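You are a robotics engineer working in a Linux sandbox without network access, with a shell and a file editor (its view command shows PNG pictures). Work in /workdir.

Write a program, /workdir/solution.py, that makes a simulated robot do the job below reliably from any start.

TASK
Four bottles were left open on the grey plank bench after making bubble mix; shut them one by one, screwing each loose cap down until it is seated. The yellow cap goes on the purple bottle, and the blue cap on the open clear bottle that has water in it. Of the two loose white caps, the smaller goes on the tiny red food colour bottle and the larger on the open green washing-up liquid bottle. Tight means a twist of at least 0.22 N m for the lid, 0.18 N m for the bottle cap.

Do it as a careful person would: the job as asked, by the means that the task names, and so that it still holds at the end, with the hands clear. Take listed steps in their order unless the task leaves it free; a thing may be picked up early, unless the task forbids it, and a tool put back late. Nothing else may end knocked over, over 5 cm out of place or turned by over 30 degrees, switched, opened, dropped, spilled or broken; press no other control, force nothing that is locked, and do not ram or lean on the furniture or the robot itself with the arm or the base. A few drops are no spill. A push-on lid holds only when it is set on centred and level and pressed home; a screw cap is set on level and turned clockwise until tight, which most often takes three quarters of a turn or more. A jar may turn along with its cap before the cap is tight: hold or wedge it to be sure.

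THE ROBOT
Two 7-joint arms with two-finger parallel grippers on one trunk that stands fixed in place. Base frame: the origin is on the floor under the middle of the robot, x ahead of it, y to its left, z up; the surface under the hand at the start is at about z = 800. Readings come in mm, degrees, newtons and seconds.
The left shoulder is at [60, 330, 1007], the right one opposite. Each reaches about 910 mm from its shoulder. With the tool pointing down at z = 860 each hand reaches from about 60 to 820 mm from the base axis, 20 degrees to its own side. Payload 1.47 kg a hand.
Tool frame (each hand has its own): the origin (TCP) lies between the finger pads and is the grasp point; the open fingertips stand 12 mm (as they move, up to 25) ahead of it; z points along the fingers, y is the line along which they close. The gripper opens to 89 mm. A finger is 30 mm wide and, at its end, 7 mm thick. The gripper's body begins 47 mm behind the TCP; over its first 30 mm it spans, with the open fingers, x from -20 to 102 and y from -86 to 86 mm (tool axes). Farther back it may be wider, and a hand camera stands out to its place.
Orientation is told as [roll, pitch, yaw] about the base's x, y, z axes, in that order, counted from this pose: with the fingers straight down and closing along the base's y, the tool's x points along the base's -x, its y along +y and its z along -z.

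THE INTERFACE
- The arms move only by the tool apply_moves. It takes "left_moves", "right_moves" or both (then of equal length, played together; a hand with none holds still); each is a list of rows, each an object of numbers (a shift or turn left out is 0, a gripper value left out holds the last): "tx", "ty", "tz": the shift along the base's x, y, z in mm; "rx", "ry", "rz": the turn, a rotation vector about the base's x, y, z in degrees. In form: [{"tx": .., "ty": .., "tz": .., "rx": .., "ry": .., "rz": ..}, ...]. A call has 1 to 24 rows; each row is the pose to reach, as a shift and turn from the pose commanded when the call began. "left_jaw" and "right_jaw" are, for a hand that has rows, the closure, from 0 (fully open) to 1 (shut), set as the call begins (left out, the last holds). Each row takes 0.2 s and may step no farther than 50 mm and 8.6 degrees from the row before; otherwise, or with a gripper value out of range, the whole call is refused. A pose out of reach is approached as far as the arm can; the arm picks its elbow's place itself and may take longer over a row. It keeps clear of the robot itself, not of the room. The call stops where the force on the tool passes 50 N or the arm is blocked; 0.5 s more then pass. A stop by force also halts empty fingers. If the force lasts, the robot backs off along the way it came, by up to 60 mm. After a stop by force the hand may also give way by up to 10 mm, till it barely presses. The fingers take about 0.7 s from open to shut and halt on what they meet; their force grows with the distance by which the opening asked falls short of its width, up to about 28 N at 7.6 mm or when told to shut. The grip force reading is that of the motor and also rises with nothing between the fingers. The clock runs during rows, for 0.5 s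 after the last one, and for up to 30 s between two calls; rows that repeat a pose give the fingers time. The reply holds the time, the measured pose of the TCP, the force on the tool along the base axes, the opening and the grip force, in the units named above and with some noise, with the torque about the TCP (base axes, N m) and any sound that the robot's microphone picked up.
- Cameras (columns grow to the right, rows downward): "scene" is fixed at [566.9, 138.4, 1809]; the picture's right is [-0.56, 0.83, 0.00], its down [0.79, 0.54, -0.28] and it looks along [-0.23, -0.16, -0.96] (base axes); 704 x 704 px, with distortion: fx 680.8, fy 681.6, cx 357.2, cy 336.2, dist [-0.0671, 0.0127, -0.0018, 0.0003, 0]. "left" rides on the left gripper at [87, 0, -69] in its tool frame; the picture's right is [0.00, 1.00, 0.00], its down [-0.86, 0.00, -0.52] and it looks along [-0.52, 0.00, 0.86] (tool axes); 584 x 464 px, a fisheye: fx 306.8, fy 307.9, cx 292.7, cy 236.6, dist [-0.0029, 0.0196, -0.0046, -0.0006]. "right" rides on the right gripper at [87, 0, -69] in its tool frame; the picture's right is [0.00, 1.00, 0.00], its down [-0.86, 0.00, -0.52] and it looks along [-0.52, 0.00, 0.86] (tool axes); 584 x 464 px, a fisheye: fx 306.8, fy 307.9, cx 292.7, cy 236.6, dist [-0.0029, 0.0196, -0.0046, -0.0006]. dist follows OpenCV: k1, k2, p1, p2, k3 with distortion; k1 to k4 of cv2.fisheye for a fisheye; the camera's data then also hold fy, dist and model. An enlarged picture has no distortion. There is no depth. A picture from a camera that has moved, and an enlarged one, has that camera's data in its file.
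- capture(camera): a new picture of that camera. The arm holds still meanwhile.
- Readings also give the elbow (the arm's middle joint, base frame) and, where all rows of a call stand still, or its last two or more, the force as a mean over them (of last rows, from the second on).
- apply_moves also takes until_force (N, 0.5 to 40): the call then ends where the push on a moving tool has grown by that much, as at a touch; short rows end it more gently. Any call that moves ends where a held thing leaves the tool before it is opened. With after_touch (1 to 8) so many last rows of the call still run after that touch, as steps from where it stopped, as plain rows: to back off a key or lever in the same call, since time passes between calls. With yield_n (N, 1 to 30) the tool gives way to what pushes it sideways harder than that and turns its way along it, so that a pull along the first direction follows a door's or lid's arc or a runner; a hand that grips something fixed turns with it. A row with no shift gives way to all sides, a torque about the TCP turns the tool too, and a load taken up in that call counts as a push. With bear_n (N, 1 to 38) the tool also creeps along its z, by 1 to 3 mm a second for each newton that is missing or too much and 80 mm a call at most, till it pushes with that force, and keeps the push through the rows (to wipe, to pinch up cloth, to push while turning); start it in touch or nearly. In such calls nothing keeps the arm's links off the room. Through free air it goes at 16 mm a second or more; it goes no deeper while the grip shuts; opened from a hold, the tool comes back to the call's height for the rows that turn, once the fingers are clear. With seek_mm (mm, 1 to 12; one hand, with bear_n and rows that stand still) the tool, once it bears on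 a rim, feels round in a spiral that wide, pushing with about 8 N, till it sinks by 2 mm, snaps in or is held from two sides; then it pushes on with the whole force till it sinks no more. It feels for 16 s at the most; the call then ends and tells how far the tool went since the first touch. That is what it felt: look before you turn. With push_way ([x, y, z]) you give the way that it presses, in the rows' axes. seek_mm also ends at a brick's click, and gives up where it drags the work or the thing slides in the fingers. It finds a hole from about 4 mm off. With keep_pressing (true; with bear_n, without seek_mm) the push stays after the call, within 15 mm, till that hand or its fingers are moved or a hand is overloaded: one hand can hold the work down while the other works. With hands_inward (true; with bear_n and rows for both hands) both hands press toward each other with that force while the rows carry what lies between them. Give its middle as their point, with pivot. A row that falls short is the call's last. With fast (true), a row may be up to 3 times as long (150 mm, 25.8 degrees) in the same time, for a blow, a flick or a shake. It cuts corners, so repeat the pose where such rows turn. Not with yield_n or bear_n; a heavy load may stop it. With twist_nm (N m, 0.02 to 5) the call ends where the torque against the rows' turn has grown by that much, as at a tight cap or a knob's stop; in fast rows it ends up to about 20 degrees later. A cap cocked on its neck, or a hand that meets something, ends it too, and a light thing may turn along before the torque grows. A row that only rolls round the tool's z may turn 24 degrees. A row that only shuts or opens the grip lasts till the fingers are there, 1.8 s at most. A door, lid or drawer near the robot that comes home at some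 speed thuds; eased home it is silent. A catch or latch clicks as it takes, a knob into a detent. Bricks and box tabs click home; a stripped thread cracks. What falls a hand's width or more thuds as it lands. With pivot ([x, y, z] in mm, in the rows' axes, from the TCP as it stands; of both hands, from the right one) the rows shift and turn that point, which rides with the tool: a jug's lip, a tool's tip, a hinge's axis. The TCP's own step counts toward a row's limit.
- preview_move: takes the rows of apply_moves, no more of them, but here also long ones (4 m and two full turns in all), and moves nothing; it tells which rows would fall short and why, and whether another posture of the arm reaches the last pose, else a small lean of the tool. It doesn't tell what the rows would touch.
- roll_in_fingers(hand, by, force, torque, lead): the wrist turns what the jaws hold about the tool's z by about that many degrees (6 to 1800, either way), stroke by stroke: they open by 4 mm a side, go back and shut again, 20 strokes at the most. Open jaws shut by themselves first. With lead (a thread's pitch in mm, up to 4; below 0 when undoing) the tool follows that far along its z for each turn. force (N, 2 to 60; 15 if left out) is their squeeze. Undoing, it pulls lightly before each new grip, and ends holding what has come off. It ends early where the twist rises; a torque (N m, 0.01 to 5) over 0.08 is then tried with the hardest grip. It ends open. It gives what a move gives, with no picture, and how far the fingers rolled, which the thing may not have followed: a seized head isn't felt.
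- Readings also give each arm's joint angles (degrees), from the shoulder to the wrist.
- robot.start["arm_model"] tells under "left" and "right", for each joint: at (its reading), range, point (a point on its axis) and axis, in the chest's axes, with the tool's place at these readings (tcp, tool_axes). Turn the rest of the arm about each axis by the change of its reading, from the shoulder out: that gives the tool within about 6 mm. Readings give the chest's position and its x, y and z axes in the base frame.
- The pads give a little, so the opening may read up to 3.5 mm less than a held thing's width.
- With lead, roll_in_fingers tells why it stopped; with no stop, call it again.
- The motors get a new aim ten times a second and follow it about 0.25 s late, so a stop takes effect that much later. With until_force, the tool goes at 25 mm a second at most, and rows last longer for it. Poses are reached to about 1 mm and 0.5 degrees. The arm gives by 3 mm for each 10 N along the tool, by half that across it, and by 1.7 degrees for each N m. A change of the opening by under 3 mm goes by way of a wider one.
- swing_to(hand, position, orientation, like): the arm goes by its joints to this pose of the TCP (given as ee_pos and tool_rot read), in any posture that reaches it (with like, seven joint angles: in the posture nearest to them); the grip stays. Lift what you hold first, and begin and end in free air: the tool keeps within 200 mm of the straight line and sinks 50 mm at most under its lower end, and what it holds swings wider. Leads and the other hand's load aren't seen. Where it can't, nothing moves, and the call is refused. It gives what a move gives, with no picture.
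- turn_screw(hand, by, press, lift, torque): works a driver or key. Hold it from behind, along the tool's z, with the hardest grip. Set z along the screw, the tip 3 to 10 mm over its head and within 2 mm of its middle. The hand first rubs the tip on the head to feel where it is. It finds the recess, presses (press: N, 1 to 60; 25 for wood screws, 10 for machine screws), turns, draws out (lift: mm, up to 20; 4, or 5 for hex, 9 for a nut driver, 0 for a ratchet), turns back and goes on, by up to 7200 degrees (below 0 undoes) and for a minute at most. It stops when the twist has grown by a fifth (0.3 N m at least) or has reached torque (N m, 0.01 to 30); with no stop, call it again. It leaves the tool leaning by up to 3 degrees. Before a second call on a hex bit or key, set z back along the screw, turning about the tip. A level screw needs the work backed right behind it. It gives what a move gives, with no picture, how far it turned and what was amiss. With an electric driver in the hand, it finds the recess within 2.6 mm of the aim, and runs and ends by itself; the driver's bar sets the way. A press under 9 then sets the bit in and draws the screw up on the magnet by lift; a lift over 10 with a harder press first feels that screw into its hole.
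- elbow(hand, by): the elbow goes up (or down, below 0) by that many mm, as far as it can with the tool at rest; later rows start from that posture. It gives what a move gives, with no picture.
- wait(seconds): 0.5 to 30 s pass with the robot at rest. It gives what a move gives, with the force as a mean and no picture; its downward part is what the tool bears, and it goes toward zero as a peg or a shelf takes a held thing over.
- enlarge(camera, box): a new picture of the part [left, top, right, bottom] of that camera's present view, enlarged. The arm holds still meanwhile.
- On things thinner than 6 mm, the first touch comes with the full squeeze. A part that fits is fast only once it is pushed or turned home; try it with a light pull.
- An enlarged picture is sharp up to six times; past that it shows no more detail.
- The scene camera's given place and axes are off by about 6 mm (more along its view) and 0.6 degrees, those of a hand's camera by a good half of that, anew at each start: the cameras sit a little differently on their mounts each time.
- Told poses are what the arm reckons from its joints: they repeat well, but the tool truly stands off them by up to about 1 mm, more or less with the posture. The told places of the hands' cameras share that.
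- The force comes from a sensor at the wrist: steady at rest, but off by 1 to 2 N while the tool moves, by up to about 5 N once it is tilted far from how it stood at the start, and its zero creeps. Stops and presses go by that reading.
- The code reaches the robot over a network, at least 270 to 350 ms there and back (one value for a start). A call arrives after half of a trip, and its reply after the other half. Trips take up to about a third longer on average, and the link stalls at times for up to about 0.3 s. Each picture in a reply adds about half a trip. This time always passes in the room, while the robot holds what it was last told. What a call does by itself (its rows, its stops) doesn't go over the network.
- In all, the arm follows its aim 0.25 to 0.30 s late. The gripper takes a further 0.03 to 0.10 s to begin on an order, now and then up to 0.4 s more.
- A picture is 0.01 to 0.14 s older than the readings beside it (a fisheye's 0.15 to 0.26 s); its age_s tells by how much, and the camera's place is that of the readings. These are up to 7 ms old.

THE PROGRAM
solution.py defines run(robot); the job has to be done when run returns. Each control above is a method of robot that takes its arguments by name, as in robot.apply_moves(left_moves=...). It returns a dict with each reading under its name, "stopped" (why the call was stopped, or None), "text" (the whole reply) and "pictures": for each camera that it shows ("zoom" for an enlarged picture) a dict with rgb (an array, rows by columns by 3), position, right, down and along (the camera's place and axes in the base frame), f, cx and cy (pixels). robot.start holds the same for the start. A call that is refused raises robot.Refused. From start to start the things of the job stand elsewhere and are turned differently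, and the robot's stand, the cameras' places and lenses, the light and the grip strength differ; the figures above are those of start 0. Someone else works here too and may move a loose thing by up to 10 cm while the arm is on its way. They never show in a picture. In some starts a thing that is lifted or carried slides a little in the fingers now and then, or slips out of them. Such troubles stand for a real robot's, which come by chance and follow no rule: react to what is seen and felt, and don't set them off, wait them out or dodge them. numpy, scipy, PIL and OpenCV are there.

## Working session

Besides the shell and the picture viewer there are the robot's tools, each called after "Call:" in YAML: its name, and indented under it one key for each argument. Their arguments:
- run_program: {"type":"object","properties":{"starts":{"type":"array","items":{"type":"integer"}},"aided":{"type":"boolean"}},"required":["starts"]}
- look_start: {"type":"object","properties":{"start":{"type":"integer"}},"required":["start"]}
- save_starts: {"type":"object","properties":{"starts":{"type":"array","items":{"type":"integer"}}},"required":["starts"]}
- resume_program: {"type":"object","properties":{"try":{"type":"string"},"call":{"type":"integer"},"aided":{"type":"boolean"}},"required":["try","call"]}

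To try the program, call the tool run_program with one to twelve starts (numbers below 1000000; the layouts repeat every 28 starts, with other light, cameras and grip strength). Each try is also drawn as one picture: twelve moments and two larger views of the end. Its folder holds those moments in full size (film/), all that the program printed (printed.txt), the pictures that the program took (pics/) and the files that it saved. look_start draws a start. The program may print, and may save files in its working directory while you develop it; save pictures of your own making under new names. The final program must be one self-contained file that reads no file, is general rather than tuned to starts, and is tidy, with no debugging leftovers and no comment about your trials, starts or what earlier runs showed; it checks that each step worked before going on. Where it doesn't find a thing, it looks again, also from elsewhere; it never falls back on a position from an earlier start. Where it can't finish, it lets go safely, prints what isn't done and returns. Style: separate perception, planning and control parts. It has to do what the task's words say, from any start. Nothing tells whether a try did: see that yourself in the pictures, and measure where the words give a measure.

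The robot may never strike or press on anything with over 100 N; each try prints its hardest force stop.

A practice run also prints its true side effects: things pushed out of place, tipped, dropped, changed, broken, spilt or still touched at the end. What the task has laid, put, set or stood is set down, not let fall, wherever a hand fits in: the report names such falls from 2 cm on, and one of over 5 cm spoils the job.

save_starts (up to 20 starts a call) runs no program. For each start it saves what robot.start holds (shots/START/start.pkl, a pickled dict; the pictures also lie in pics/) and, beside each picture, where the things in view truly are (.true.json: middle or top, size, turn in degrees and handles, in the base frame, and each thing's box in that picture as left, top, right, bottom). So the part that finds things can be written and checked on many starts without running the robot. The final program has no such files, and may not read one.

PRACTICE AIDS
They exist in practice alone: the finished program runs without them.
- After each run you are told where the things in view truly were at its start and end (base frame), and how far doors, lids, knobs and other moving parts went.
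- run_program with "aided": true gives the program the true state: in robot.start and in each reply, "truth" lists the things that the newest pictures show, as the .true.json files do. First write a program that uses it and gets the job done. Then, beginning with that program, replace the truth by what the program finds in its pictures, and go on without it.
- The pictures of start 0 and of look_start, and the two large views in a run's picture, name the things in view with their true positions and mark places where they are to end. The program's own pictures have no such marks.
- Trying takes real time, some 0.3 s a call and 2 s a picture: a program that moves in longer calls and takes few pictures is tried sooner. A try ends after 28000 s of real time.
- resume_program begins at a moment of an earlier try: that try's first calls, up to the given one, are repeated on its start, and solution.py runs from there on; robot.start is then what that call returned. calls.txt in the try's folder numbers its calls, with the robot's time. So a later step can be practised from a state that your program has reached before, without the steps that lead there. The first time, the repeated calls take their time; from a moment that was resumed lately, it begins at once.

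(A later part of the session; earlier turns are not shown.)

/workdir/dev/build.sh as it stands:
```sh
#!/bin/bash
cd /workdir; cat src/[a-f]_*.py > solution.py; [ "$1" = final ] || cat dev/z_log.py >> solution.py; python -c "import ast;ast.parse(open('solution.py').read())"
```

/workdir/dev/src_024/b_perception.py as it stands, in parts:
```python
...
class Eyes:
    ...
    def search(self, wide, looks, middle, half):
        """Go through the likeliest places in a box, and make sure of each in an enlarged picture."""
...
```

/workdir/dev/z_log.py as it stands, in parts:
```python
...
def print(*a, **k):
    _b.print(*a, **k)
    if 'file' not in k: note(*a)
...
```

View /workdir/runs/024_start13/film.png

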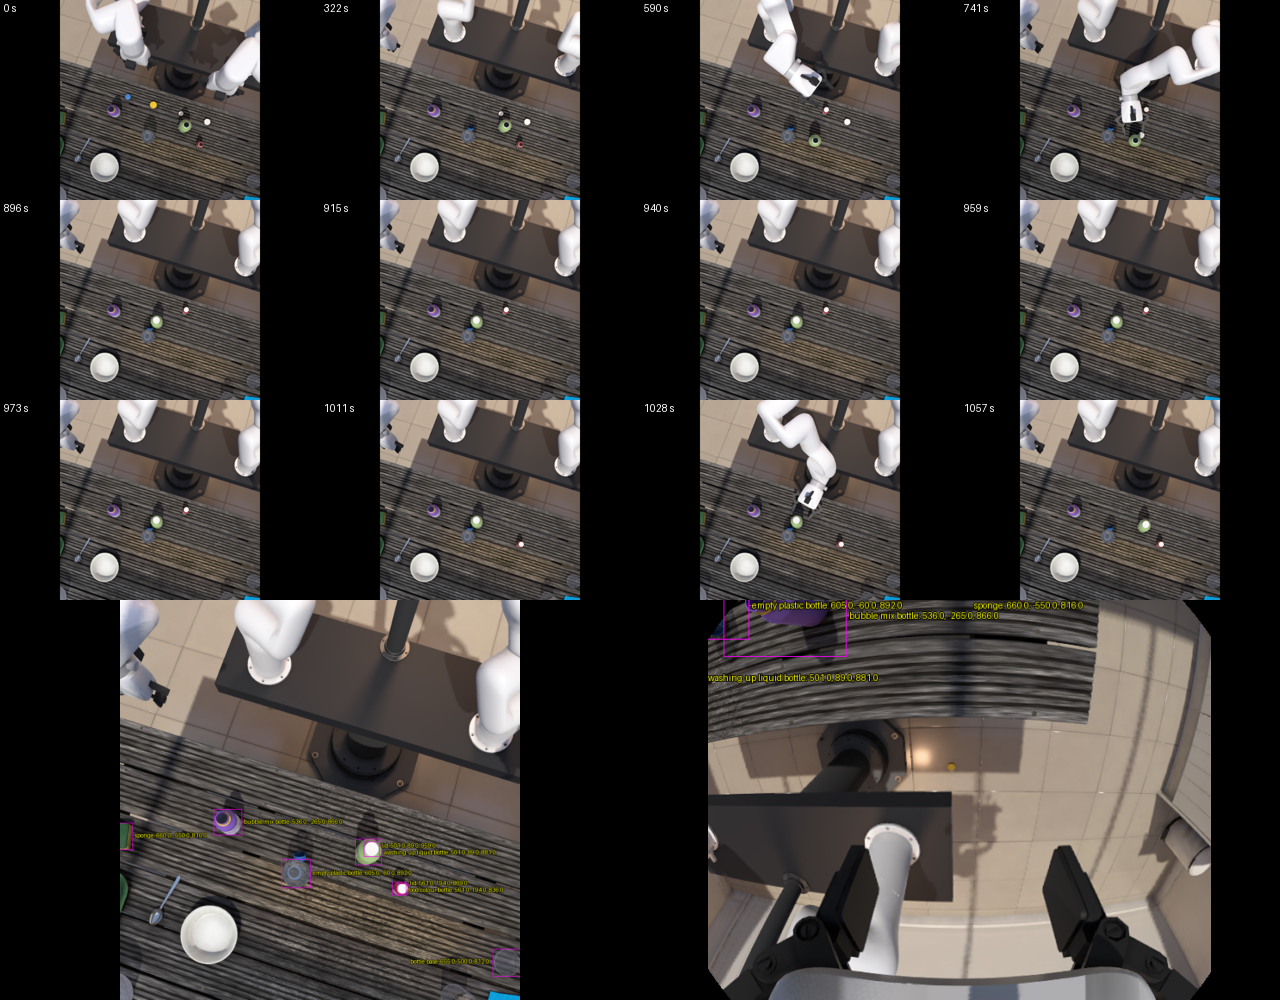

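```bash
cd /workdir && for s in 17 19 26; do echo == $s; grep -n -E "PLAN|Setback|DROPPED|JUMP|search|tipped|undo|HEARD|STOPPED|gone|All four" runs/024_start$s/log.txt | cut -c1-230; done
```

```text
== 17
11:[27 40s] PLAN set purple bottle right 32 12 [101.9 -68.1]
21:[60 78s] Setback: the right hand does not get to [ 489. -237. 930.].
25:[75 98s] search scene yellow cap (([441.9, -97.7]), 0.94, ([0., 0., 1.])) None <yel [443. -97. 808.] y-88.0 t0>
26:[75 98s] PLAN set purple bottle right 41 -18 [101.7 -68.3]
37:[116 144s] PLAN screw purple bottle left -36.0 [ 516.5 -235.7] [101.7 -68.3]
52:[149 205s] undo 91 [1.9 2.1 0.7] <yel [ 517. -237.  931.] y123.0 t0> <pur [ 517. -237.  867.] y-105.0 t0>
53:[154 217s] undo -79 [1.5 2. 0.1] <yel [ 517. -238.  932.] y-67.0 t0> <pur [ 517. -237.  867.] y-105.0 t0>
54:[159 229s] undo -249 [ 1.8 2.3 -0.5] <yel [ 517. -238.  933.] y99.0 t0> <pur [ 517. -237.  867.] y-105.0 t0>
55:[160 231s] Setback: the yellow cap was cocked on its neck.
57:[177 258s] search scene yellow cap (([ 438.7, -101.5]), 0.95, ([0., 0., 1.])) None <yel [ 440. -101.  808.] y38.0 t0>
58:[177 258s] PLAN set purple bottle right 41 -18 [101.5 -68.5]
71:[224 312s] PLAN screw purple bottle left -6.0 [ 516.9 -237. ] [101.5 -68.5]
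86:[263 377s] PLAN set clear bottle right 125 23 [112.8 -57.2]
93:[295 415s] JUMP blue cap [494.0, -115.0, 918.0] [518.0, -117.0, 807.0] 0 hands [[350.0, 478.3, 1109.9], [488.7, -115.1, 930.4]]
94:[295 415s] HEARD thud
95:[297 419s] DROPPED <blu [ 518. -117.  807.] y152.0 t0>
97:[299 419s] Setback: the blue cap does not sit level in the fingers.
99:[304 424s] search scene blue cap (([ 516.3, -117.3]), 0.94, ([0., 0., 1.])) None <blu [ 518. -117.  807.] y152.0 t0>
100:[304 424s] PLAN room clear bottle left -18.0 [ 574.3 -115.4 605.8 -99.3]
105:[322 457s] PLAN set clear bottle right 145 53 [112.9 -57.1]
120:[376 519s] PLAN screw clear bottle left 0.0 [ 599.9 -100.2] [113.1 -56.9]
137:[419 594s] PLAN set red bottle left -36 -10 [ 80.4 -89.6]
144:[449 631s] JUMP small white cap [497.0, 235.0, 911.0] [508.0, 227.0, 808.0] 0 hands [[489.1, 234.8, 929.6], [350.1, -478.1, 1110.1]]
145:[449 631s] HEARD thud
146:[451 634s] DROPPED <whi [508. 227. 808.] y-46.0 t0>
148:[453 634s] Setback: the small white cap does not sit level in the fingers.
150:[458 640s] search scene small white cap (([506.7, 225.5]), 0.97, ([0., 0., 1.])) None <whi [508. 227. 808.] y-46.0 t0>
151:[458 640s] PLAN set red bottle left -23 20 [ 80.5 -89.5]
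162:[496 686s] PLAN screw red bottle right -6.0 [626.3 235. ] [ 40.5 -49.5]
180:[539 759s] PLAN room green bottle left -66.0 [627.8 -5.8 561.8 19.6]
185:[558 790s] PLAN set green bottle left -19 -32 [ 58.2 -111.8]
192:[587 827s] JUMP large white cap [497.0, 17.0, 911.0] [498.0, 37.0, 808.0] 0 hands [[489.8, 17.7, 930.2], [349.3, -478.4, 1110.0]]
193:[587 827s] HEARD thud
194:[589 831s] DROPPED <whi [498.  37. 808.] y-163.0 t0>
196:[591 831s] Setback: the large white cap does not sit level in the fingers.
198:[596 836s] search scene large white cap (([496.9, 35.7]), 0.97, ([0., 0., 1.])) None <whi [498.  37. 808.] y-163.0 t0>
199:[596 836s] PLAN room green bottle right -42.0 [561.9 17.9 612.1 73.7]
204:[614 869s] PLAN set green bottle left -34 5 [ 65.1 -104.9]
215:[654 911s] PLAN screw green bottle right 18.0 [612.9 72.1] [ 65. -105.]
232:[695 982s] PLAN back green bottle right -36.0 [612.6 71.3 623.7  1.5]
237:[713 1011s] All four bottles are shut tight.
== 19
11:[26 38s] PLAN set purple bottle right 41 19 [109.1 -60.9]
18:[58 74s] JUMP yellow cap [449.0, -165.0, 911.0] [418.0, -165.0, 808.0] 180 hands [[349.8, 478.5, 1110.1], [439.8, -165.0, 930.0]]
19:[58 74s] HEARD thud
20:[60 77s] DROPPED <yel [ 418. -165.  808.] y-46.0 t180>
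22:[62 77s] Setback: the yellow cap does not sit level in the fingers.
24:[67 82s] search scene yellow cap (([ 417.8, -166.3]), 0.96, ([-0., -0., -1.])) None <yel [ 418. -165.  808.] y-46.0 t180>
25:[67 82s] PLAN tip yellow cap right 35 [ 430.4 -221.3] -49 [-0. -0. -1.]
27:[86 114s] tipped [ 415.7 -204.8 828.4] <yel [ 427. -223.  818.] y-138.0 t88>
28:[94 129s] tipped [ 420.2 -209.9 827.8] <yel [ 431. -221.  808.] y-127.0 t0>
29:[99 135s] search scene yellow cap (([ 429.7, -222.7]), 0.93, ([0., 0., 1.])) None <yel [ 431. -221.  808.] y-127.0 t0>
30:[99 135s] PLAN set purple bottle right -34 49 [109.2 -60.8]
41:[139 178s] PLAN screw purple bottle left -60.0 [ 535.2 -165.8] [109. -61.]
42:[143 183s] gone left blue cap [ 389.2 -181.3] <blu [ 387. -181.  807.] y-90.0 t0>
43:[143 183s] Setback: the blue cap is no longer seen at [ 389. -181.].
45:[147 188s] search scene blue cap (([ 386.2, -182.4]), 0.94, ([0., 0., 1.])) None <blu [ 387. -181.  807.] y-90.0 t0>
46:[147 188s] PLAN screw purple bottle left -30.0 [ 535.2 -165.8] [109. -61.]
61:[186 257s] PLAN room clear bottle left -12.0 [646.7 -4.6 587.4 -43.1]
66:[206 288s] PLAN set clear bottle right 34 29 [118.5 -51.5]
73:[236 323s] JUMP blue cap [448.0, -47.0, 912.0] [418.0, -56.0, 807.0] 180 hands [[350.1, 478.9, 1110.0], [439.7, -46.8, 930.0]]
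74:[236 323s] HEARD thud
75:[238 326s] DROPPED <blu [418. -56. 807.] y-23.0 t180>
77:[240 326s] Setback: the blue cap does not sit level in the fingers.
79:[245 332s] search scene blue cap (([417.9, -57.3]), 0.91, ([-0., -0., -1.])) None <blu [418. -56. 807.] y-23.0 t180>
80:[245 332s] PLAN tip blue cap right 37 [430.4 -52.7] -78 [-0. -0. -1.]
82:[265 365s] tipped [425.4 -30.1 826.8] <blu [430. -54. 815.] y-169.0 t90>
83:[273 380s] tipped [426.9 -36.5 825.4] <blu [430. -51. 807.] y164.0 t0>
84:[278 386s] search scene blue cap (([430.4, -52.1]), 0.96, ([0., 0., 1.])) None <blu [430. -51. 807.] y164.0 t0>
85:[278 386s] PLAN set clear bottle right 37 -2 [118.3 -51.7]
102:[336 453s] PLAN screw clear bottle left -18.0 [586.9 -46. ] [118.3 -51.7]
121:[382 534s] PLAN set red bottle left -104 -2 [ 87.7 -82.3]
128:[414 570s] JUMP small white cap [446.0, 315.0, 910.0] [665.0, 318.0, 811.0] 72 hands [[440.1, 315.8, 930.5], [349.8, -478.3, 1109.9]]
129:[414 570s] HEARD thud
130:[416 574s] DROPPED <whi [669. 318. 812.] y77.0 t87>
132:[418 574s] Setback: the small white cap does not sit level in the fingers.
134:[423 578s] search scene small white cap (([670.3, 316.8]), 0.88, ([1., 0., 0.])) None <whi [669. 318. 812.] y77.0 t87>
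135:[423 578s] PLAN tip small white cap left 0 [470.4 17.3] 28 [1. 0. 0.]
137:[443 611s] tipped [454.2  7.7 826.4] <whi [471.  16. 808.] y59.0 t0>
138:[448 617s] search scene small white cap (([471.3, 14.9]), 0.97, ([0., 0., 1.])) None <whi [471.  16. 808.] y59.0 t0>
139:[448 617s] PLAN set red bottle left -77 28 [ 87.7 -82.3]
160:[517 692s] PLAN screw red bottle right 42.0 [416.3 315.7] [87.7 -2.3]
175:[558 756s] PLAN set green bottle left -84 -22 [ 67.7 -102.3]
182:[588 790s] JUMP large white cap [446.0, 154.0, 910.0] [549.0, 127.0, 815.0] 160 hands [[440.2, 154.5, 930.3], [349.8, -478.3, 1110.0]]
183:[588 790s] HEARD thud
184:[590 793s] DROPPED <whi [556. 133. 808.] y-126.0 t180>
186:[592 793s] Setback: the large white cap does not sit level in the fingers.
188:[597 798s] search scene large white cap (([557.2, 131.4]), 0.96, ([-0., -0., -1.])) None <whi [556. 133. 808.] y-126.0 t180>
189:[597 798s] PLAN room green bottle right 30.0 [490.3 154.3 477.8 175.9 629.4 263.4]
195:[616 834s] PLAN tip large white cap left -22 [470.4 122.3] 63 [-0. -0. -1.]
197:[636 866s] tipped [460.7 102.5 828.3] <whi [468. 122. 816.] y-27.0 t90>
198:[644 881s] tipped [463.1 108.2 826.1] <whi [471. 121. 808.] y-31.0 t0>
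199:[649 887s] search scene large white cap (([471.9, 120.7]), 0.97, ([0., 0., 1.])) None <whi [471. 121. 808.] y-31.0 t0>
200:[649 887s] PLAN set green bottle left -27 13 [ 83.3 -86.7]
211:[689 929s] PLAN screw green bottle right 30.0 [633.3 264.9] [ 83.5 -86.5]
225:[722 988s] undo 96 [ 0.4 -0.4 2.4] <whi [634. 262. 960.] y-85.0 t0> <gre [634. 262. 881.] y-76.0 t0>
226:[727 1000s] undo -74 [0. 0.6 0.1] <whi [634. 262. 962.] y85.0 t0> <gre [635. 262. 882.] y-76.0 t0>
227:[733 1012s] undo -244 [ 0.5 -1.  0. ] <whi [635. 263. 962.] y-106.0 t1> <gre [634. 263. 882.] y-76.0 t0>
228:[734 1014s] Setback: the large white cap was cocked on its neck.
230:[751 1040s] search scene large white cap (([391. , 260.8]), 0.97, ([0., 0., 1.])) None <whi [389. 261. 808.] y60.0 t0>
231:[751 1040s] PLAN set green bottle left -112 13 [ 83.3 -86.7]
244:[797 1091s] PLAN screw green bottle right 12.0 [635.1 263.3] [ 83.4 -86.6]
261:[838 1159s] PLAN back green bottle left 36.0 [633.5 261.3 491.9 158.4]
266:[857 1190s] PLAN back clear bottle left -12.0 [587.8 -44.2 647.1 -5.7]
271:[876 1221s] All four bottles are shut tight.
== 26
11:[26 39s] PLAN set purple bottle right 122 11 [101.1 -68.9]
18:[59 77s] JUMP yellow cap [499.0, -227.0, 910.0] [465.0, -222.0, 808.0] 180 hands [[350.0, 478.3, 1110.1], [490.6, -226.4, 929.5]]
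19:[61 80s] DROPPED <yel [ 465. -222.  808.] y12.0 t180>
21:[63 80s] Setback: the yellow cap does not sit level in the fingers.
23:[68 85s] search scene yellow cap (([ 465. , -222.5]), 0.97, ([-0., -0., -1.])) None <yel [ 465. -222.  808.] y12.0 t180>
24:[68 85s] PLAN tip yellow cap right 25 [520.4 79.3] -23 [-0. -0. -1.]
26:[88 118s] tipped [500.3 88. 829. ] <yel [521.  80. 818.] y-113.0 t90>
27:[96 133s] tipped [506.2 85.4 825.3] <yel [521.  79. 808.] y164.0 t0>
28:[101 139s] search scene yellow cap (([521.2, 78.2]), 0.94, ([0., 0., 1.])) None <yel [521.  79. 808.] y164.0 t0>
29:[101 139s] PLAN set purple bottle right 42 -19 [101. -69.]
30:[105 144s] gone right blue cap [ 440.5 -230.7] <blu [ 432. -232.  807.] y-84.0 t0>
31:[105 144s] Setback: the blue cap is no longer seen at [ 441. -231.].
33:[109 148s] search scene blue cap (([ 432.1, -232.4]), 0.97, ([0., 0., 1.])) None <blu [ 432. -232.  807.] y-84.0 t0>
34:[109 148s] PLAN set purple bottle right 42 41 [101. -69.]
45:[150 193s] PLAN screw purple bottle left 12.0 [ 595.7 -225.8] [101. -69.]
61:[191 261s] PLAN set clear bottle right 15 25 [115.1 -54.9]
68:[222 297s] JUMP blue cap [496.0, -108.0, 911.0] [471.0, -79.0, 807.0] 180 hands [[350.2, 478.4, 1109.9], [489.8, -108.4, 929.6]]
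69:[222 297s] HEARD thud
70:[224 301s] DROPPED <blu [471. -79. 807.] y-157.0 t180>
72:[226 301s] Setback: the blue cap does not sit level in the fingers.
74:[231 306s] search scene blue cap (([470. , -79.6]), 0.94, ([-0., -0., -1.])) None <blu [471. -79. 807.] y-157.0 t180>
75:[231 306s] PLAN room clear bottle right -48.0 [ 537.6 -107.6 626.8 -94.6]
80:[250 338s] PLAN tip blue cap right 31 [480.4 -62.4] 97 [-0. -0. -1.]
82:[270 370s] tipped [482.3 -85.5 827.9] <blu [480. -61. 815.] y-172.0 t90>
83:[278 385s] tipped [482.5 -78.9 825.1] <blu [482. -62. 807.] y108.0 t0>
84:[283 390s] search scene blue cap (([482.3, -62.3]), 0.97, ([0., 0., 1.])) None <blu [482. -62. 807.] y108.0 t0>
85:[283 390s] PLAN set clear bottle right 32 -7 [112.6 -57.4]
97:[326 438s] PLAN screw clear bottle left -24.0 [628.9 -95.5] [112.4 -57.6]
112:[367 510s] PLAN set red bottle left -35 -16 [ 74.1 -95.9]
119:[399 548s] JUMP small white cap [497.0, 164.0, 911.0] [504.0, 164.0, 812.0] 90 hands [[490.3, 164.2, 930.6], [349.9, -478.6, 1109.8]]
120:[399 548s] HEARD thud
121:[401 551s] DROPPED <whi [504. 164. 812.] y-87.0 t90>
123:[403 551s] Setback: the small white cap does not sit level in the fingers.
125:[409 556s] search scene small white cap (([504.6, 163.5]), 0.92, ([1. , 0.1, 0. ])) None <whi [504. 164. 812.] y-87.0 t90>
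126:[409 556s] PLAN tip small white cap left 4 [520.4 147.6] 68 [1. 0.1 0. ]
128:[429 588s] tipped [513.5 130.8 829.7] <whi [519. 149. 808.] y-82.0 t180>
129:[434 594s] search scene small white cap (([519.8, 148.2]), 0.97, ([-0., -0., -1.])) None <whi [519. 149. 808.] y-82.0 t180>
130:[434 594s] PLAN tip small white cap left -22 [520.4 147.6] 68 [-0. -0. -1.]
132:[454 628s] tipped [512.5 126.7 825.5] <whi [521. 147. 812.] y-21.0 t90>
133:[462 642s] tipped [513.1 130.4 828. ] <whi [520. 148. 808.] y-44.0 t0>
134:[467 648s] search scene small white cap (([520.6, 147.3]), 0.97, ([0., 0., 1.])) None <whi [520. 148. 808.] y-44.0 t0>
135:[467 648s] PLAN set red bottle left -22 -46 [ 74.1 -95.9]
146:[509 695s] PLAN screw red bottle right 24.0 [639.7 164.4] [ 74.1 -25.9]
160:[543 750s] undo 161 [0.5 0.5 0.8] <whi [641. 163. 870.] y132.0 t0> <red [641. 163. 837.] y92.0 t0>
161:[547 758s] undo 61 [0.4 0.7 0.8] <whi [641. 163. 871.] y-128.0 t0> <red [641. 163. 837.] y92.0 t0>
162:[551 766s] undo -39 [0.1 0.8 0.7] <whi [641. 163. 872.] y-28.0 t0> <red [641. 163. 837.] y92.0 t0>
163:[555 774s] undo -139 [0.2 0.8 0.6] <whi [641. 163. 872.] y73.0 t0> <red [641. 163. 837.] y92.0 t0>
164:[556 776s] Setback: the small white cap was cocked on its neck.
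166:[573 807s] search scene small white cap (([441.6, 41.7]), 0.97, ([0., 0., 1.])) None <whi [441.  42. 808.] y-38.0 t0>
167:[573 807s] PLAN set red bottle left -37 -46 [ 74.1 -95.9]
178:[614 854s] PLAN screw red bottle right 60.0 [641. 163.] [104. 14.]
194:[656 920s] PLAN room green bottle right -42.0 [698.3 -10. 607.3 38.3]
199:[675 950s] PLAN set green bottle left -19 -28 [ 62. -108.]
206:[705 984s] JUMP large white cap [497.0, 36.0, 910.0] [491.0, 42.0, 809.0] 177 hands [[490.1, 35.9, 929.4], [350.2, -478.8, 1109.9]]
207:[705 984s] HEARD thud
208:[707 988s] DROPPED <whi [491.  42. 808.] y-141.0 t180>
210:[709 988s] Setback: the large white cap does not sit level in the fingers.
212:[714 993s] search scene large white cap (([491.6, 41.3]), 0.97, ([-0., -0., -1.])) None <whi [491.  42. 808.] y-141.0 t180>
213:[714 993s] PLAN tip large white cap left -54 [480.4 42.6] 56 [-0. -0. -1.]
215:[734 1026s] tipped [467.5 24.3 828.9] <whi [478.  44. 816.] y-34.0 t90>
216:[742 1041s] tipped [471.4 29.2 826.9] <whi [481.  43. 808.] y-58.0 t0>
217:[747 1046s] search scene large white cap (([481.1, 41.9]), 0.96, ([0., 0., 1.])) None <whi [481.  43. 808.] y-58.0 t0>
218:[747 1046s] PLAN set green bottle left -44 -58 [ 61.9 -108.1]
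226:[776 1077s] Setback: the large white cap does not sit level in the fingers.
228:[788 1096s] search scene large white cap (([440. , 181.7]), 0.96, ([0., 0., 1.])) None <whi [440. 182. 808.] y-35.0 t0>
229:[788 1096s] PLAN set green bottle left -21 2 [ 61.9 -108.1]
240:[827 1139s] PLAN screw green bottle right 18.0 [607.3 36.1] [ 61.8 -108.2]
255:[866 1208s] PLAN back green bottle right -42.0 [607.4 36.5 698.5 -11.8]
260:[884 1236s] PLAN back clear bottle left -24.0 [ 628.8 -95.6 539.9 -110.8]
265:[902 1266s] All four bottles are shut tight.
```

```bash
cd /workdir && sed -n 218,228p runs/024_start26/log.txt | cut -c1-300; sed -n 11,24p runs/024_start17/log.txt | cut -c1-300; cat dev/find.py dev/mp.py; dev/build.sh
```

```text
[747 1046s] PLAN set green bottle left -44 -58 [ 61.9 -108.1]
[753 1054s] sight green bottle (([608.7, 36.5]), 0.78) [608.8 36.8] <gre [609.  37. 881.] y116.0 t0>
[756 1058s] sight green bottle (([608.8, 36.9]), 0.77) [608.7 36.5] <gre [609.  37. 881.] y116.0 t0>
[756 1058s] neck [([608.7, 36.5]), ([608.8, 36.8])]
[762 1064s] sight large white cap (([481. , 42.3]), 0.92) [481.1 41.9] <whi [481.  43. 808.] y-58.0 t0>
[766 1069s] held 0.82 [ 0. -0. 21.1] [481.2 42.2 829.1] 31.6 <whi [481.  43. 808.] y-58.0 t0>
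[774 1077s] sight green bottle (([608.8, 36.6]), 0.75) [608.8 36.9] <gre [609.  37. 881.] y116.0 t0>
[776 1077s] held 0.4 [ 0. -0. 21.6] [ 608.9  36.9 1045.4] 31.6 <whi [ 609.   37. 1024.] y-72.0 t0>
[776 1077s] Setback: the large white cap does not sit level in the fingers.
[776 1077s] state <pur [ 596. -225.  866.] y-96.0 t0> <cle [629. -95. 892.] y-134.0 t0> <red [643. 163. 836.] y92.0 t0> <gre [609.  37. 881.] y116.0 t0> <yel [ 596. -225.  929.] y-96.0 t0> <blu [629. -95. 979.] y78.0 t0> <whi [643. 163. 869.] y51.0 t0> <whi [ 609.   37. 1024.] y-72.0 t0>
[788 1096s] search scene large white cap (([440. , 181.7]), 0.96, ([0., 0., 1.])) None <whi [440. 182. 808.] y-35.0 t0>
[27 40s] PLAN set purple bottle right 32 12 [101.9 -68.1]
[33 45s] sight purple bottle (([ 514.2, -234.9]), 0.77) [ 514.2 -234.5] <pur [ 515. -235.  866.] y-103.0 t0>
[36 49s] sight purple bottle (([ 513.9, -236.9]), 0.77) [ 514.2 -234.9] <pur [ 515. -235.  866.] y-103.0 t0>
[36 49s] neck [([ 514. , -235.8]), ([ 514. , -235.9])]
[43 57s] sight yellow cap (([438.8, -90.8]), 0.96) [439.3 -90.5] <yel [440. -90. 808.] y-90.0 t0>
[47 61s] held 0.88 [-0.1 -0. 21.1] [439.1 -91.2 829.1] 35.3 <yel [440. -90. 808.] y-90.0 t0>
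[55 70s] sight purple bottle (([ 513.9, -235.8]), 0.74) [ 513.9 -236.9] <pur [ 515. -235.  866.] y-103.0 t0>
[58 75s] off [ -2.4 -1.7 -11.2] 1.4
[59 76s] off [ -2.3 -1.6 -11.1] 1.5
[60 78s] off [ -2.  -1.8 -10.4] 1.2
[60 78s] Setback: the right hand does not get to [ 489. -237. 930.].
[60 78s] state <pur [ 519. -234.  867.] y-104.0 t2> <cle [ 575. -115.  892.] y158.0 t0> <red [628. 236. 836.] y-18.0 t0> <gre [629.  -6. 881.] y26.0 t0> <yel [ 502. -235.  927.] y-110.0 t63> <blu [ 440. -230.  807.] y-90.0 t0> <whi [440.  60. 808.] y-90.0 t0> <whi [440. 200. 808.] y-90.0 t0>
[61 79s] off [ 4.  3.5 21. ] 2.5
[62 81s] off [ 4.1 3.4 21.3] 2.5
import sys,glob,re
# list the pictures that belong to call numbers: find.py rundir call...
d=sys.argv[1]
calls=[l.split() for l in open(d+'/calls.txt') if l[0].isdigit()]
pc=[int(c[0]) for c in calls if c[3] in('capture','enlarge')]
ps=sorted(p.split('/')[-1] for p in glob.glob(d+'/pics/*.png') if not p.split('/')[-1].startswith('000'))
ps.sort(key=lambda p:int(p.split('_')[0]))
m=dict(zip(pc,ps))
print(*[d.split('/')[-1]+'/pics/'+m[int(n)] for n in sys.argv[2:] if int(n) in m])
import pickle,sys,cv2,numpy as np
# usage: mp.py dir ncols size names...
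d,nc,sz=sys.argv[1],int(sys.argv[2]),int(sys.argv[3])
ims=[]
for n in sys.argv[4:]:
    im=cv2.imread(f'{d}/{n}')[...,::-1] if n.endswith('.png') else pickle.load(open(f'{d}/{n}.pkl','rb'))['rgb']
    k=sz/max(im.shape[:2]); im=cv2.resize(np.ascontiguousarray(im),None,fx=k,fy=k,interpolation=cv2.INTER_AREA)
    o=np.zeros((sz,sz,3),np.uint8); o[:im.shape[0],:im.shape[1]]=im[:sz,:sz]; cv2.putText(o,n,(5,15),0,0.5,(255,255,0)); ims.append(o)
while len(ims)%nc: ims.append(ims[0]*0)
cv2.imwrite('/workdir/dev/o.png',np.vstack([np.hstack(ims[i:i+nc]) for i in range(0,len(ims),nc)])[...,::-1])
```

Call:
run_program:
  starts: [6,1,16,27,13,2,5,7]
  aided: true

```text
start 6: the program ran to its end; ended at 714 s after 473 calls; force stops 0; side effects: none; picture: runs/025_start6/film.png
truly, at the start (base frame, mm): food colour bottle middle [740.0, 220.0, 836.0], turned 71.0 degrees; washing-up liquid bottle middle [727.0, -9.0, 881.0], turned -30.0 degrees; empty plastic bottle middle [634.0, -68.0, 892.0], turned 93.0 degrees; bubble mix bottle middle [672.0, -266.0, 866.0], turned -75.0 degrees; bottle cap middle [440.0, -230.0, 807.0], turned -90.0 degrees; lid middle [440.0, -90.0, 808.0], turned -90.0 degrees
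truly, at the end (base frame, mm): food colour bottle middle [747.0, 222.0, 836.0], turned 68.0 degrees; washing-up liquid bottle middle [729.0, 13.0, 881.0], turned -24.0 degrees; empty plastic bottle middle [635.0, -68.0, 892.0], turned 95.0 degrees; bubble mix bottle middle [673.0, -266.0, 866.0], turned -73.0 degrees; lid middle [673.0, -266.0, 929.0], turned -16.0 degrees; bottle base middle [655.0, 500.0, 812.0], turned -80.0 degrees; sponge middle [660.0, -550.0, 816.0]
truly, parts that move: air pump dial turns from 0 (shut) to 90 (open) degrees: 0 at the start, 0 to 0 on the way, 0 at the end; hand pump plunger slides from 0 (shut) to 50 (open) mm: -0 at the start, -0 to -0 on the way, -0 at the end
All four bottles are shut tight.

start 1: the program ran to its end; ended at 640 s after 441 calls; force stops 0; side effects: none; picture: runs/025_start1/film.png
truly, at the start (base frame, mm): food colour bottle middle [487.0, 115.0, 836.0], turned 9.0 degrees; washing-up liquid bottle middle [577.0, -11.0, 881.0], turned -81.0 degrees; empty plastic bottle middle [672.0, -27.0, 892.0], turned 94.0 degrees; bubble mix bottle middle [588.0, -241.0, 866.0], turned 66.0 degrees; lid middle [440.0, 60.0, 808.0], turned -90.0 degrees; lid middle [440.0, 200.0, 808.0], turned -90.0 degrees; bottle cap middle [440.0, -230.0, 807.0], turned -90.0 degrees; lid middle [440.0, -90.0, 808.0], turned -90.0 degrees
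truly, at the end (base frame, mm): food colour bottle middle [487.0, 115.0, 836.0], turned 9.0 degrees; washing-up liquid bottle middle [579.0, -13.0, 881.0], turned -85.0 degrees; empty plastic bottle middle [679.0, -30.0, 892.0], turned 94.0 degrees; bubble mix bottle middle [588.0, -242.0, 866.0], turned 67.0 degrees; lid middle [588.0, -242.0, 929.0], turned -36.0 degrees; bottle base middle [655.0, 500.0, 812.0], turned -80.0 degrees; sponge middle [660.0, -550.0, 816.0]
truly, parts that move: air pump dial turns from 0 (shut) to 90 (open) degrees: 0 at the start, 0 to 0 on the way, 0 at the end
All four bottles are shut tight.

start 16: the program ran to its end; ended at 665 s after 454 calls; force stops 0; side effects: none; picture: runs/025_start16/film.png
truly, at the start (base frame, mm): food colour bottle middle [549.0, 186.0, 836.0], turned 166.0 degrees; washing-up liquid bottle middle [655.0, 99.0, 881.0], turned 8.0 degrees; empty plastic bottle middle [721.0, -96.0, 892.0], turned -108.0 degrees; bubble mix bottle middle [705.0, -266.0, 866.0], turned -35.0 degrees; lid middle [490.0, 150.0, 808.0], turned -90.0 degrees; lid middle [490.0, 10.0, 808.0], turned -90.0 degrees; lid middle [490.0, -140.0, 808.0], turned -90.0 degrees; bottle cap middle [490.0, -280.0, 807.0], turned -90.0 degrees
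truly, at the end (base frame, mm): food colour bottle middle [553.0, 182.0, 836.0], turned 164.0 degrees; washing-up liquid bottle middle [656.0, 98.0, 881.0], turned 8.0 degrees; empty plastic bottle middle [727.0, -100.0, 892.0], turned -109.0 degrees; bubble mix bottle middle [713.0, -271.0, 866.0], turned -40.0 degrees; lid middle [553.0, 182.0, 869.0], turned 40.0 degrees
truly, parts that move: air pump dial turns from 0 (shut) to 90 (open) degrees: 0 at the start, 0 to 0 on the way, 0 at the end
All four bottles are shut tight.

start 27: the program ran to its end; ended at 561 s after 383 calls; force stops 0; side effects: none; picture: runs/025_start27/film.png
truly, at the start (base frame, mm): food colour bottle middle [476.0, 234.0, 836.0], turned -96.0 degrees; washing-up liquid bottle middle [694.0, 78.0, 881.0], turned 143.0 degrees; empty plastic bottle middle [571.0, -95.0, 892.0], turned 112.0 degrees; bubble mix bottle middle [584.0, -299.0, 866.0], turned -19.0 degrees; lid middle [390.0, 110.0, 808.0], turned -90.0 degrees; lid middle [390.0, 250.0, 808.0], turned -90.0 degrees; bottle cap middle [390.0, -180.0, 807.0], turned -90.0 degrees; lid middle [390.0, -40.0, 808.0], turned -90.0 degrees
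truly, at the end (base frame, mm): food colour bottle middle [479.0, 234.0, 836.0], turned -96.0 degrees; washing-up liquid bottle middle [697.0, 76.0, 881.0], turned 141.0 degrees; empty plastic bottle middle [571.0, -96.0, 892.0], turned 112.0 degrees; bubble mix bottle middle [582.0, -302.0, 866.0], turned -19.0 degrees; lid middle [582.0, -302.0, 929.0], turned -25.0 degrees; lid middle [479.0, 234.0, 869.0], turned 31.0 degrees; sponge middle [610.0, -500.0, 816.0]; bottle base middle [605.0, 550.0, 812.0], turned -80.0 degrees; bottomless bottle middle [725.0, 450.0, 880.0], turned -60.0 degrees
truly, parts that move: air pump dial turns from 0 (shut) to 90 (open) degrees: 0 at the start, 0 to 0 on the way, 0 at the end
All four bottles are shut tight.

start 13: the program ran to its end; ended at 626 s after 409 calls; force stops 0; side effects: none; picture: runs/025_start13/film.png
truly, at the start (base frame, mm): food colour bottle middle [562.0, 194.0, 836.0], turned 163.0 degrees; washing-up liquid bottle middle [501.0, 93.0, 881.0], turned -87.0 degrees; empty plastic bottle middle [605.0, -60.0, 892.0], turned 68.0 degrees; bubble mix bottle middle [536.0, -265.0, 866.0], turned 126.0 degrees; lid middle [440.0, 200.0, 808.0], turned -90.0 degrees; lid middle [440.0, 60.0, 808.0], turned -90.0 degrees; bottle cap middle [440.0, -230.0, 807.0], turned -90.0 degrees; lid middle [440.0, -90.0, 808.0], turned -90.0 degrees
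truly, at the end (base frame, mm): food colour bottle middle [562.0, 193.0, 836.0], turned 164.0 degrees; washing-up liquid bottle middle [501.0, 96.0, 881.0], turned -88.0 degrees; empty plastic bottle middle [602.0, -60.0, 892.0], turned 58.0 degrees; bubble mix bottle middle [536.0, -265.0, 866.0], turned 126.0 degrees; lid middle [536.0, -265.0, 929.0], turned -13.0 degrees; lid middle [562.0, 193.0, 869.0], turned 32.0 degrees; bottle base middle [655.0, 500.0, 812.0], turned -80.0 degrees; sponge middle [660.0, -550.0, 816.0]; lid middle [501.0, 96.0, 959.0], turned 18.0 degrees
Setback: swing_to was refused: it found no way there; nothing moved.
All four bottles are shut tight.

start 2: the program ran to its end; ended at 598 s after 402 calls; force stops 0; side effects: none; picture: runs/025_start2/film.png
truly, at the start (base frame, mm): food colour bottle middle [574.0, 210.0, 836.0], turned -22.0 degrees; washing-up liquid bottle middle [652.0, 35.0, 881.0], turned 17.0 degrees; empty plastic bottle middle [498.0, -18.0, 892.0], turned 136.0 degrees; bubble mix bottle middle [492.0, -239.0, 866.0], turned 69.0 degrees; lid middle [390.0, 200.0, 808.0], turned -90.0 degrees; bottle cap middle [390.0, -230.0, 807.0], turned -90.0 degrees; lid middle [390.0, 60.0, 808.0], turned -90.0 degrees; lid middle [390.0, -90.0, 808.0], turned -90.0 degrees
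truly, at the end (base frame, mm): food colour bottle middle [576.0, 209.0, 836.0], turned -21.0 degrees; washing-up liquid bottle middle [634.0, 49.0, 881.0], turned 17.0 degrees; empty plastic bottle middle [498.0, -18.0, 892.0], turned 134.0 degrees; bubble mix bottle middle [492.0, -239.0, 866.0], turned 69.0 degrees; lid middle [492.0, -239.0, 929.0], turned -63.0 degrees; bottle base middle [605.0, 500.0, 812.0], turned -80.0 degrees; sponge middle [610.0, -550.0, 816.0]; lid middle [576.0, 209.0, 869.0], turned -14.0 degrees
truly, parts that move: air pump dial turns from 0 (shut) to 90 (open) degrees: 0 at the start, 0 to 0 on the way, 0 at the end
Setback: the left hand was stopped: stopped in row 6 (left hand): the arm was blocked (arm near the other arm); the commanded pose is now the measured one.
All four bottles are shut tight.

start 5: the program ran to its end; ended at 640 s after 435 calls; force stops 0; side effects: none; picture: runs/025_start5/film.png
truly, at the start (base frame, mm): food colour bottle middle [721.0, 170.0, 836.0], turned 70.0 degrees; washing-up liquid bottle middle [716.0, 48.0, 881.0], turned 102.0 degrees; empty plastic bottle middle [577.0, -131.0, 892.0], turned -53.0 degrees; bubble mix bottle middle [591.0, -308.0, 866.0], turned -41.0 degrees; bottle cap middle [490.0, -230.0, 807.0], turned -90.0 degrees; lid middle [490.0, -90.0, 808.0], turned -90.0 degrees; lid middle [490.0, 200.0, 808.0], turned -90.0 degrees; lid middle [490.0, 60.0, 808.0], turned -90.0 degrees
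truly, at the end (base frame, mm): food colour bottle middle [722.0, 171.0, 836.0], turned 70.0 degrees; washing-up liquid bottle middle [714.0, 48.0, 881.0], turned 99.0 degrees; empty plastic bottle middle [577.0, -131.0, 892.0], turned -53.0 degrees; bubble mix bottle middle [593.0, -308.0, 866.0], turned -42.0 degrees; lid middle [593.0, -308.0, 929.0], turned -96.0 degrees; bottle cap middle [577.0, -131.0, 979.0], turned -154.0 degrees
truly, parts that move: air pump dial turns from 0 (shut) to 90 (open) degrees: 0 at the start, 0 to 0 on the way, 0 at the end
All four bottles are shut tight.

start 7: the program ran to its end; ended at 668 s after 457 calls; force stops 0; side effects: none; picture: runs/025_start7/film.png
truly, at the start (base frame, mm): food colour bottle middle [570.0, 84.0, 836.0], turned -112.0 degrees; washing-up liquid bottle middle [700.0, 34.0, 881.0], turned -42.0 degrees; empty plastic bottle middle [638.0, -80.0, 892.0], turned 159.0 degrees; bubble mix bottle middle [576.0, -269.0, 866.0], turned -150.0 degrees; lid middle [440.0, 150.0, 808.0], turned -90.0 degrees; lid middle [440.0, 10.0, 808.0], turned -90.0 degrees; lid middle [440.0, -140.0, 808.0], turned -90.0 degrees; bottle cap middle [440.0, -280.0, 807.0], turned -90.0 degrees
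truly, at the end (base frame, mm): food colour bottle middle [568.0, 84.0, 836.0], turned -111.0 degrees; washing-up liquid bottle middle [699.0, 35.0, 881.0], turned -42.0 degrees; empty plastic bottle middle [635.0, -79.0, 892.0], turned 151.0 degrees; bubble mix bottle middle [576.0, -269.0, 866.0], turned -150.0 degrees; lid middle [576.0, -269.0, 929.0], turned -7.0 degrees; bottle base middle [655.0, 450.0, 812.0], turned -80.0 degrees; sponge middle [660.0, -600.0, 816.0]
truly, parts that move: air pump dial turns from 0 (shut) to 90 (open) degrees: 0 at the start, 0 to 0 on the way, 0 at the end
Setback: the blue cap is no longer seen at [ 440. -278.].
Setback: the small white cap does not sit level in the fingers.
All four bottles are shut tight.
```

```bash
cd /workdir; cat > dev/check.py <<'E'
import sys,glob,re
for d in sorted(glob.glob(f'runs/{sys.argv[1]}_*')):
    L=open(d+'/log.txt').read().splitlines()
    print('==',d)
    last=None; out=[]
    for i,l in enumerate(L):
        if ' turn ' in l: last=l
        elif last and ' sight ' in l:
            m=re.search(r'turn (-?\d+) (\S+) (\S+) (\S+) \[.*?\] (\S+) (.*)',last)
            c=re.findall(r'<(.*?)>',l)
            out.append(f"   turned {m[1]} twist {m[2]} holder {m[5]} | {re.search(r'sight (\w+)',l)[1]} {c[-1] if c else ''}"); last=None
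    print('\n'.join(out))
    n=0; pr=[]
    for l in L:
        if ' contact ' in l: n+=1
        elif n and ' sight ' in l: pr.append(n); n=0
    print('   probes',pr,'held',[re.search(r'held (\S+)',l)[1] for l in L if ' held ' in l])
    for l in L:
        if re.search('Setback|JUMP|HEARD|STOPPED|gone| off ',l): print('  ',l[:200])
E
python dev/check.py 025
```

```text
== runs/025_start1
   turned 261 twist 0.31 holder -0.24 | purple yel [ 587. -242.  929.] y-36.0 t0
   turned 353 twist 0.26 holder -0.25 | clear blu [600. -21. 979.] y-85.0 t0
   turned 263 twist 0.32 holder -0.31 | red whi [487. 115. 869.] y91.0 t0
   turned 267 twist 0.31 holder -0.24 | green whi [ 447. -116.  959.] y-27.0 t0
   probes [1, 7, 1, 1] held ['0.82', '0.7', '0.69', '0.8', '0.71', '0.69', '0.73', '0.54', '0.55', '0.73', '0.61', '0.58']
== runs/025_start13
   turned 259 twist 0.31 holder -0.38 | purple yel [ 536. -265.  929.] y-13.0 t0
   turned 364 twist 0.26 holder -0.04 | clear blu [603. -59. 979.] y-178.0 t1
   turned 261 twist 0.32 holder -0.26 | red whi [562. 193. 869.] y32.0 t0
   turned 266 twist 0.3 holder -0.31 | green whi [598.  60. 959.] y18.0 t0
   probes [2, 6, 1, 1] held ['0.89', '0.88', '0.84', '0.69', '0.64', '0.61', '0.77', '0.71', '0.73', '0.86', '0.62', '0.65']
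   [163 231s] Setback: swing_to was refused: it found no way there; nothing moved.
   [184 270s] off [ 0.3 -2.1 2.1] 0.2
   [185 272s] off [ 0.4 -2.2 2.1] 0.2
== runs/025_start16
   turned 264 twist 0.31 holder -0.39 | purple yel [ 680. -292.  929.] y-12.0 t1
   turned 350 twist 0.26 holder -0.32 | clear blu [ 638. -124.  979.] y-69.0 t0
   turned 262 twist 0.31 holder -0.36 | red whi [553. 182. 869.] y40.0 t0
   turned 267 twist 0.3 holder -0.39 | green whi [656.  98. 959.] y-24.0 t0
   probes [3, 8, 2, 1] held ['0.77', '0.75', '0.68', '0.7', '0.73', '0.7', '0.72', '0.52', '0.59', '0.88', '0.62', '0.63']
   [114 168s] off [0.3 2.4 2.3] 0.4
   [115 169s] off [0.3 2.4 2.4] 0.5
== runs/025_start2
   turned 261 twist 0.3 holder -0.12 | purple yel [ 492. -239.  929.] y-63.0 t0
   turned 357 twist 0.26 holder 0.02 | clear blu [498. -19. 979.] y-177.0 t0
   turned 262 twist 0.32 holder -0.18 | red whi [576. 209. 869.] y-14.0 t0
   turned 170 twist 0.02 holder 0.58 | green whi [634.  49. 960.] y96.0 t0
   turned 266 twist 0.31 holder 0.28 | green whi [634.  49. 959.] y2.0 t0
   probes [2, 2, 1, 1] held ['0.8', '0.86', '0.85', '0.73', '0.69', '0.72', '0.77', '0.63', '0.63', '0.76', '0.52', '0.63']
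   [91 131s] off [0.3 1.3 2.8] 0.3
   [92 133s] off [0.3 1.3 2.8] 0.1
   [360 528s] STOPPED apply_moves stopped in row 6 (left hand): the arm was blocked (arm near the other arm); the commanded pose is now the measured one
   [360 528s] Setback: the left hand was stopped: stopped in row 6 (left hand): the arm was blocked (arm near the other arm); the commanded pose is now the measured one.
== runs/025_start27
   turned 260 twist 0.31 holder -0.32 | purple yel [ 583. -302.  929.] y-25.0 t0
   turned 355 twist 0.29 holder -0.2 | clear blu [571. -96. 979.] y-84.0 t0
   turned 261 twist 0.3 holder -0.68 | red whi [479. 234. 869.] y31.0 t0
   turned 265 twist 0.3 holder -0.42 | green whi [635. 106. 959.] y-46.0 t0
   probes [1, 1, 1, 1] held ['0.8', '0.78', '0.76', '0.77', '0.64', '0.63', '0.76', '0.67', '0.75', '0.87', '0.67', '0.83']
== runs/025_start5
   turned 261 twist 0.31 holder -0.27 | purple yel [ 594. -309.  929.] y-96.0 t1
   turned 354 twist 0.28 holder -0.29 | clear blu [ 577. -131.  979.] y-154.0 t0
   turned 263 twist 0.32 holder -0.21 | red whi [628. 134. 869.] y32.0 t0
   turned 266 twist 0.31 holder -0.27 | green whi [570.   8. 959.] y-10.0 t0
   probes [2, 3, 1, 2] held ['0.77', '0.68', '0.64', '0.64', '0.66', '0.64', '0.7', '0.58', '0.68', '0.71', '0.62', '0.62']
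== runs/025_start6
   turned 262 twist 0.32 holder -0.45 | purple yel [ 674. -266.  929.] y-16.0 t1
   turned 357 twist 0.29 holder -0.38 | clear blu [635. -68. 979.] y-70.0 t0
   turned 262 twist 0.32 holder -0.29 | red whi [666. 222. 869.] y36.0 t0
   turned 267 twist 0.3 holder -0.27 | green whi [559.  35. 959.] y-6.0 t1
   probes [4, 11, 3, 1] held ['0.86', '0.78', '0.79', '0.79', '0.69', '0.61', '0.8', '0.76', '0.73', '0.87', '0.74', '0.68']
   [205 298s] off [-0.4 1.5 3.4] 0.4
   [206 300s] off [-0.4 1.5 3.5] 0.4
   [415 616s] off [0.7 2. 2.4] 0.1
   [416 617s] off [0.8 2. 2.5] 0.1
== runs/025_start7
   turned 258 twist 0.3 holder -0.35 | purple yel [ 576. -269.  929.] y-7.0 t0
   turned 365 twist 0.28 holder -0.29 | clear blu [637. -79. 979.] y-101.0 t1
   turned 262 twist 0.3 holder -0.25 | red whi [568.  84. 869.] y66.0 t0
   turned 265 twist 0.3 holder -0.59 | green whi [642. 177. 959.] y17.0 t0
   probes [1, 3, 4, 4] held ['0.8', '0.74', '0.75', '0.68', '0.55', '0.55', '0.62', '0.36', '0.64', '0.64', '0.59', '0.68', '0.61', '0.63']
   [71 92s] gone left blue cap [ 440.3 -278. ] <blu [ 440. -280.  807.] y-90.0 t0>
   [71 92s] Setback: the blue cap is no longer seen at [ 440. -278.].
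   [95 137s] off [1.3 1.3 2.5] 0.4
   [96 138s] off [1.3 1.3 2.5] 0.3
   [232 333s] Setback: the small white cap does not sit level in the fingers.
```

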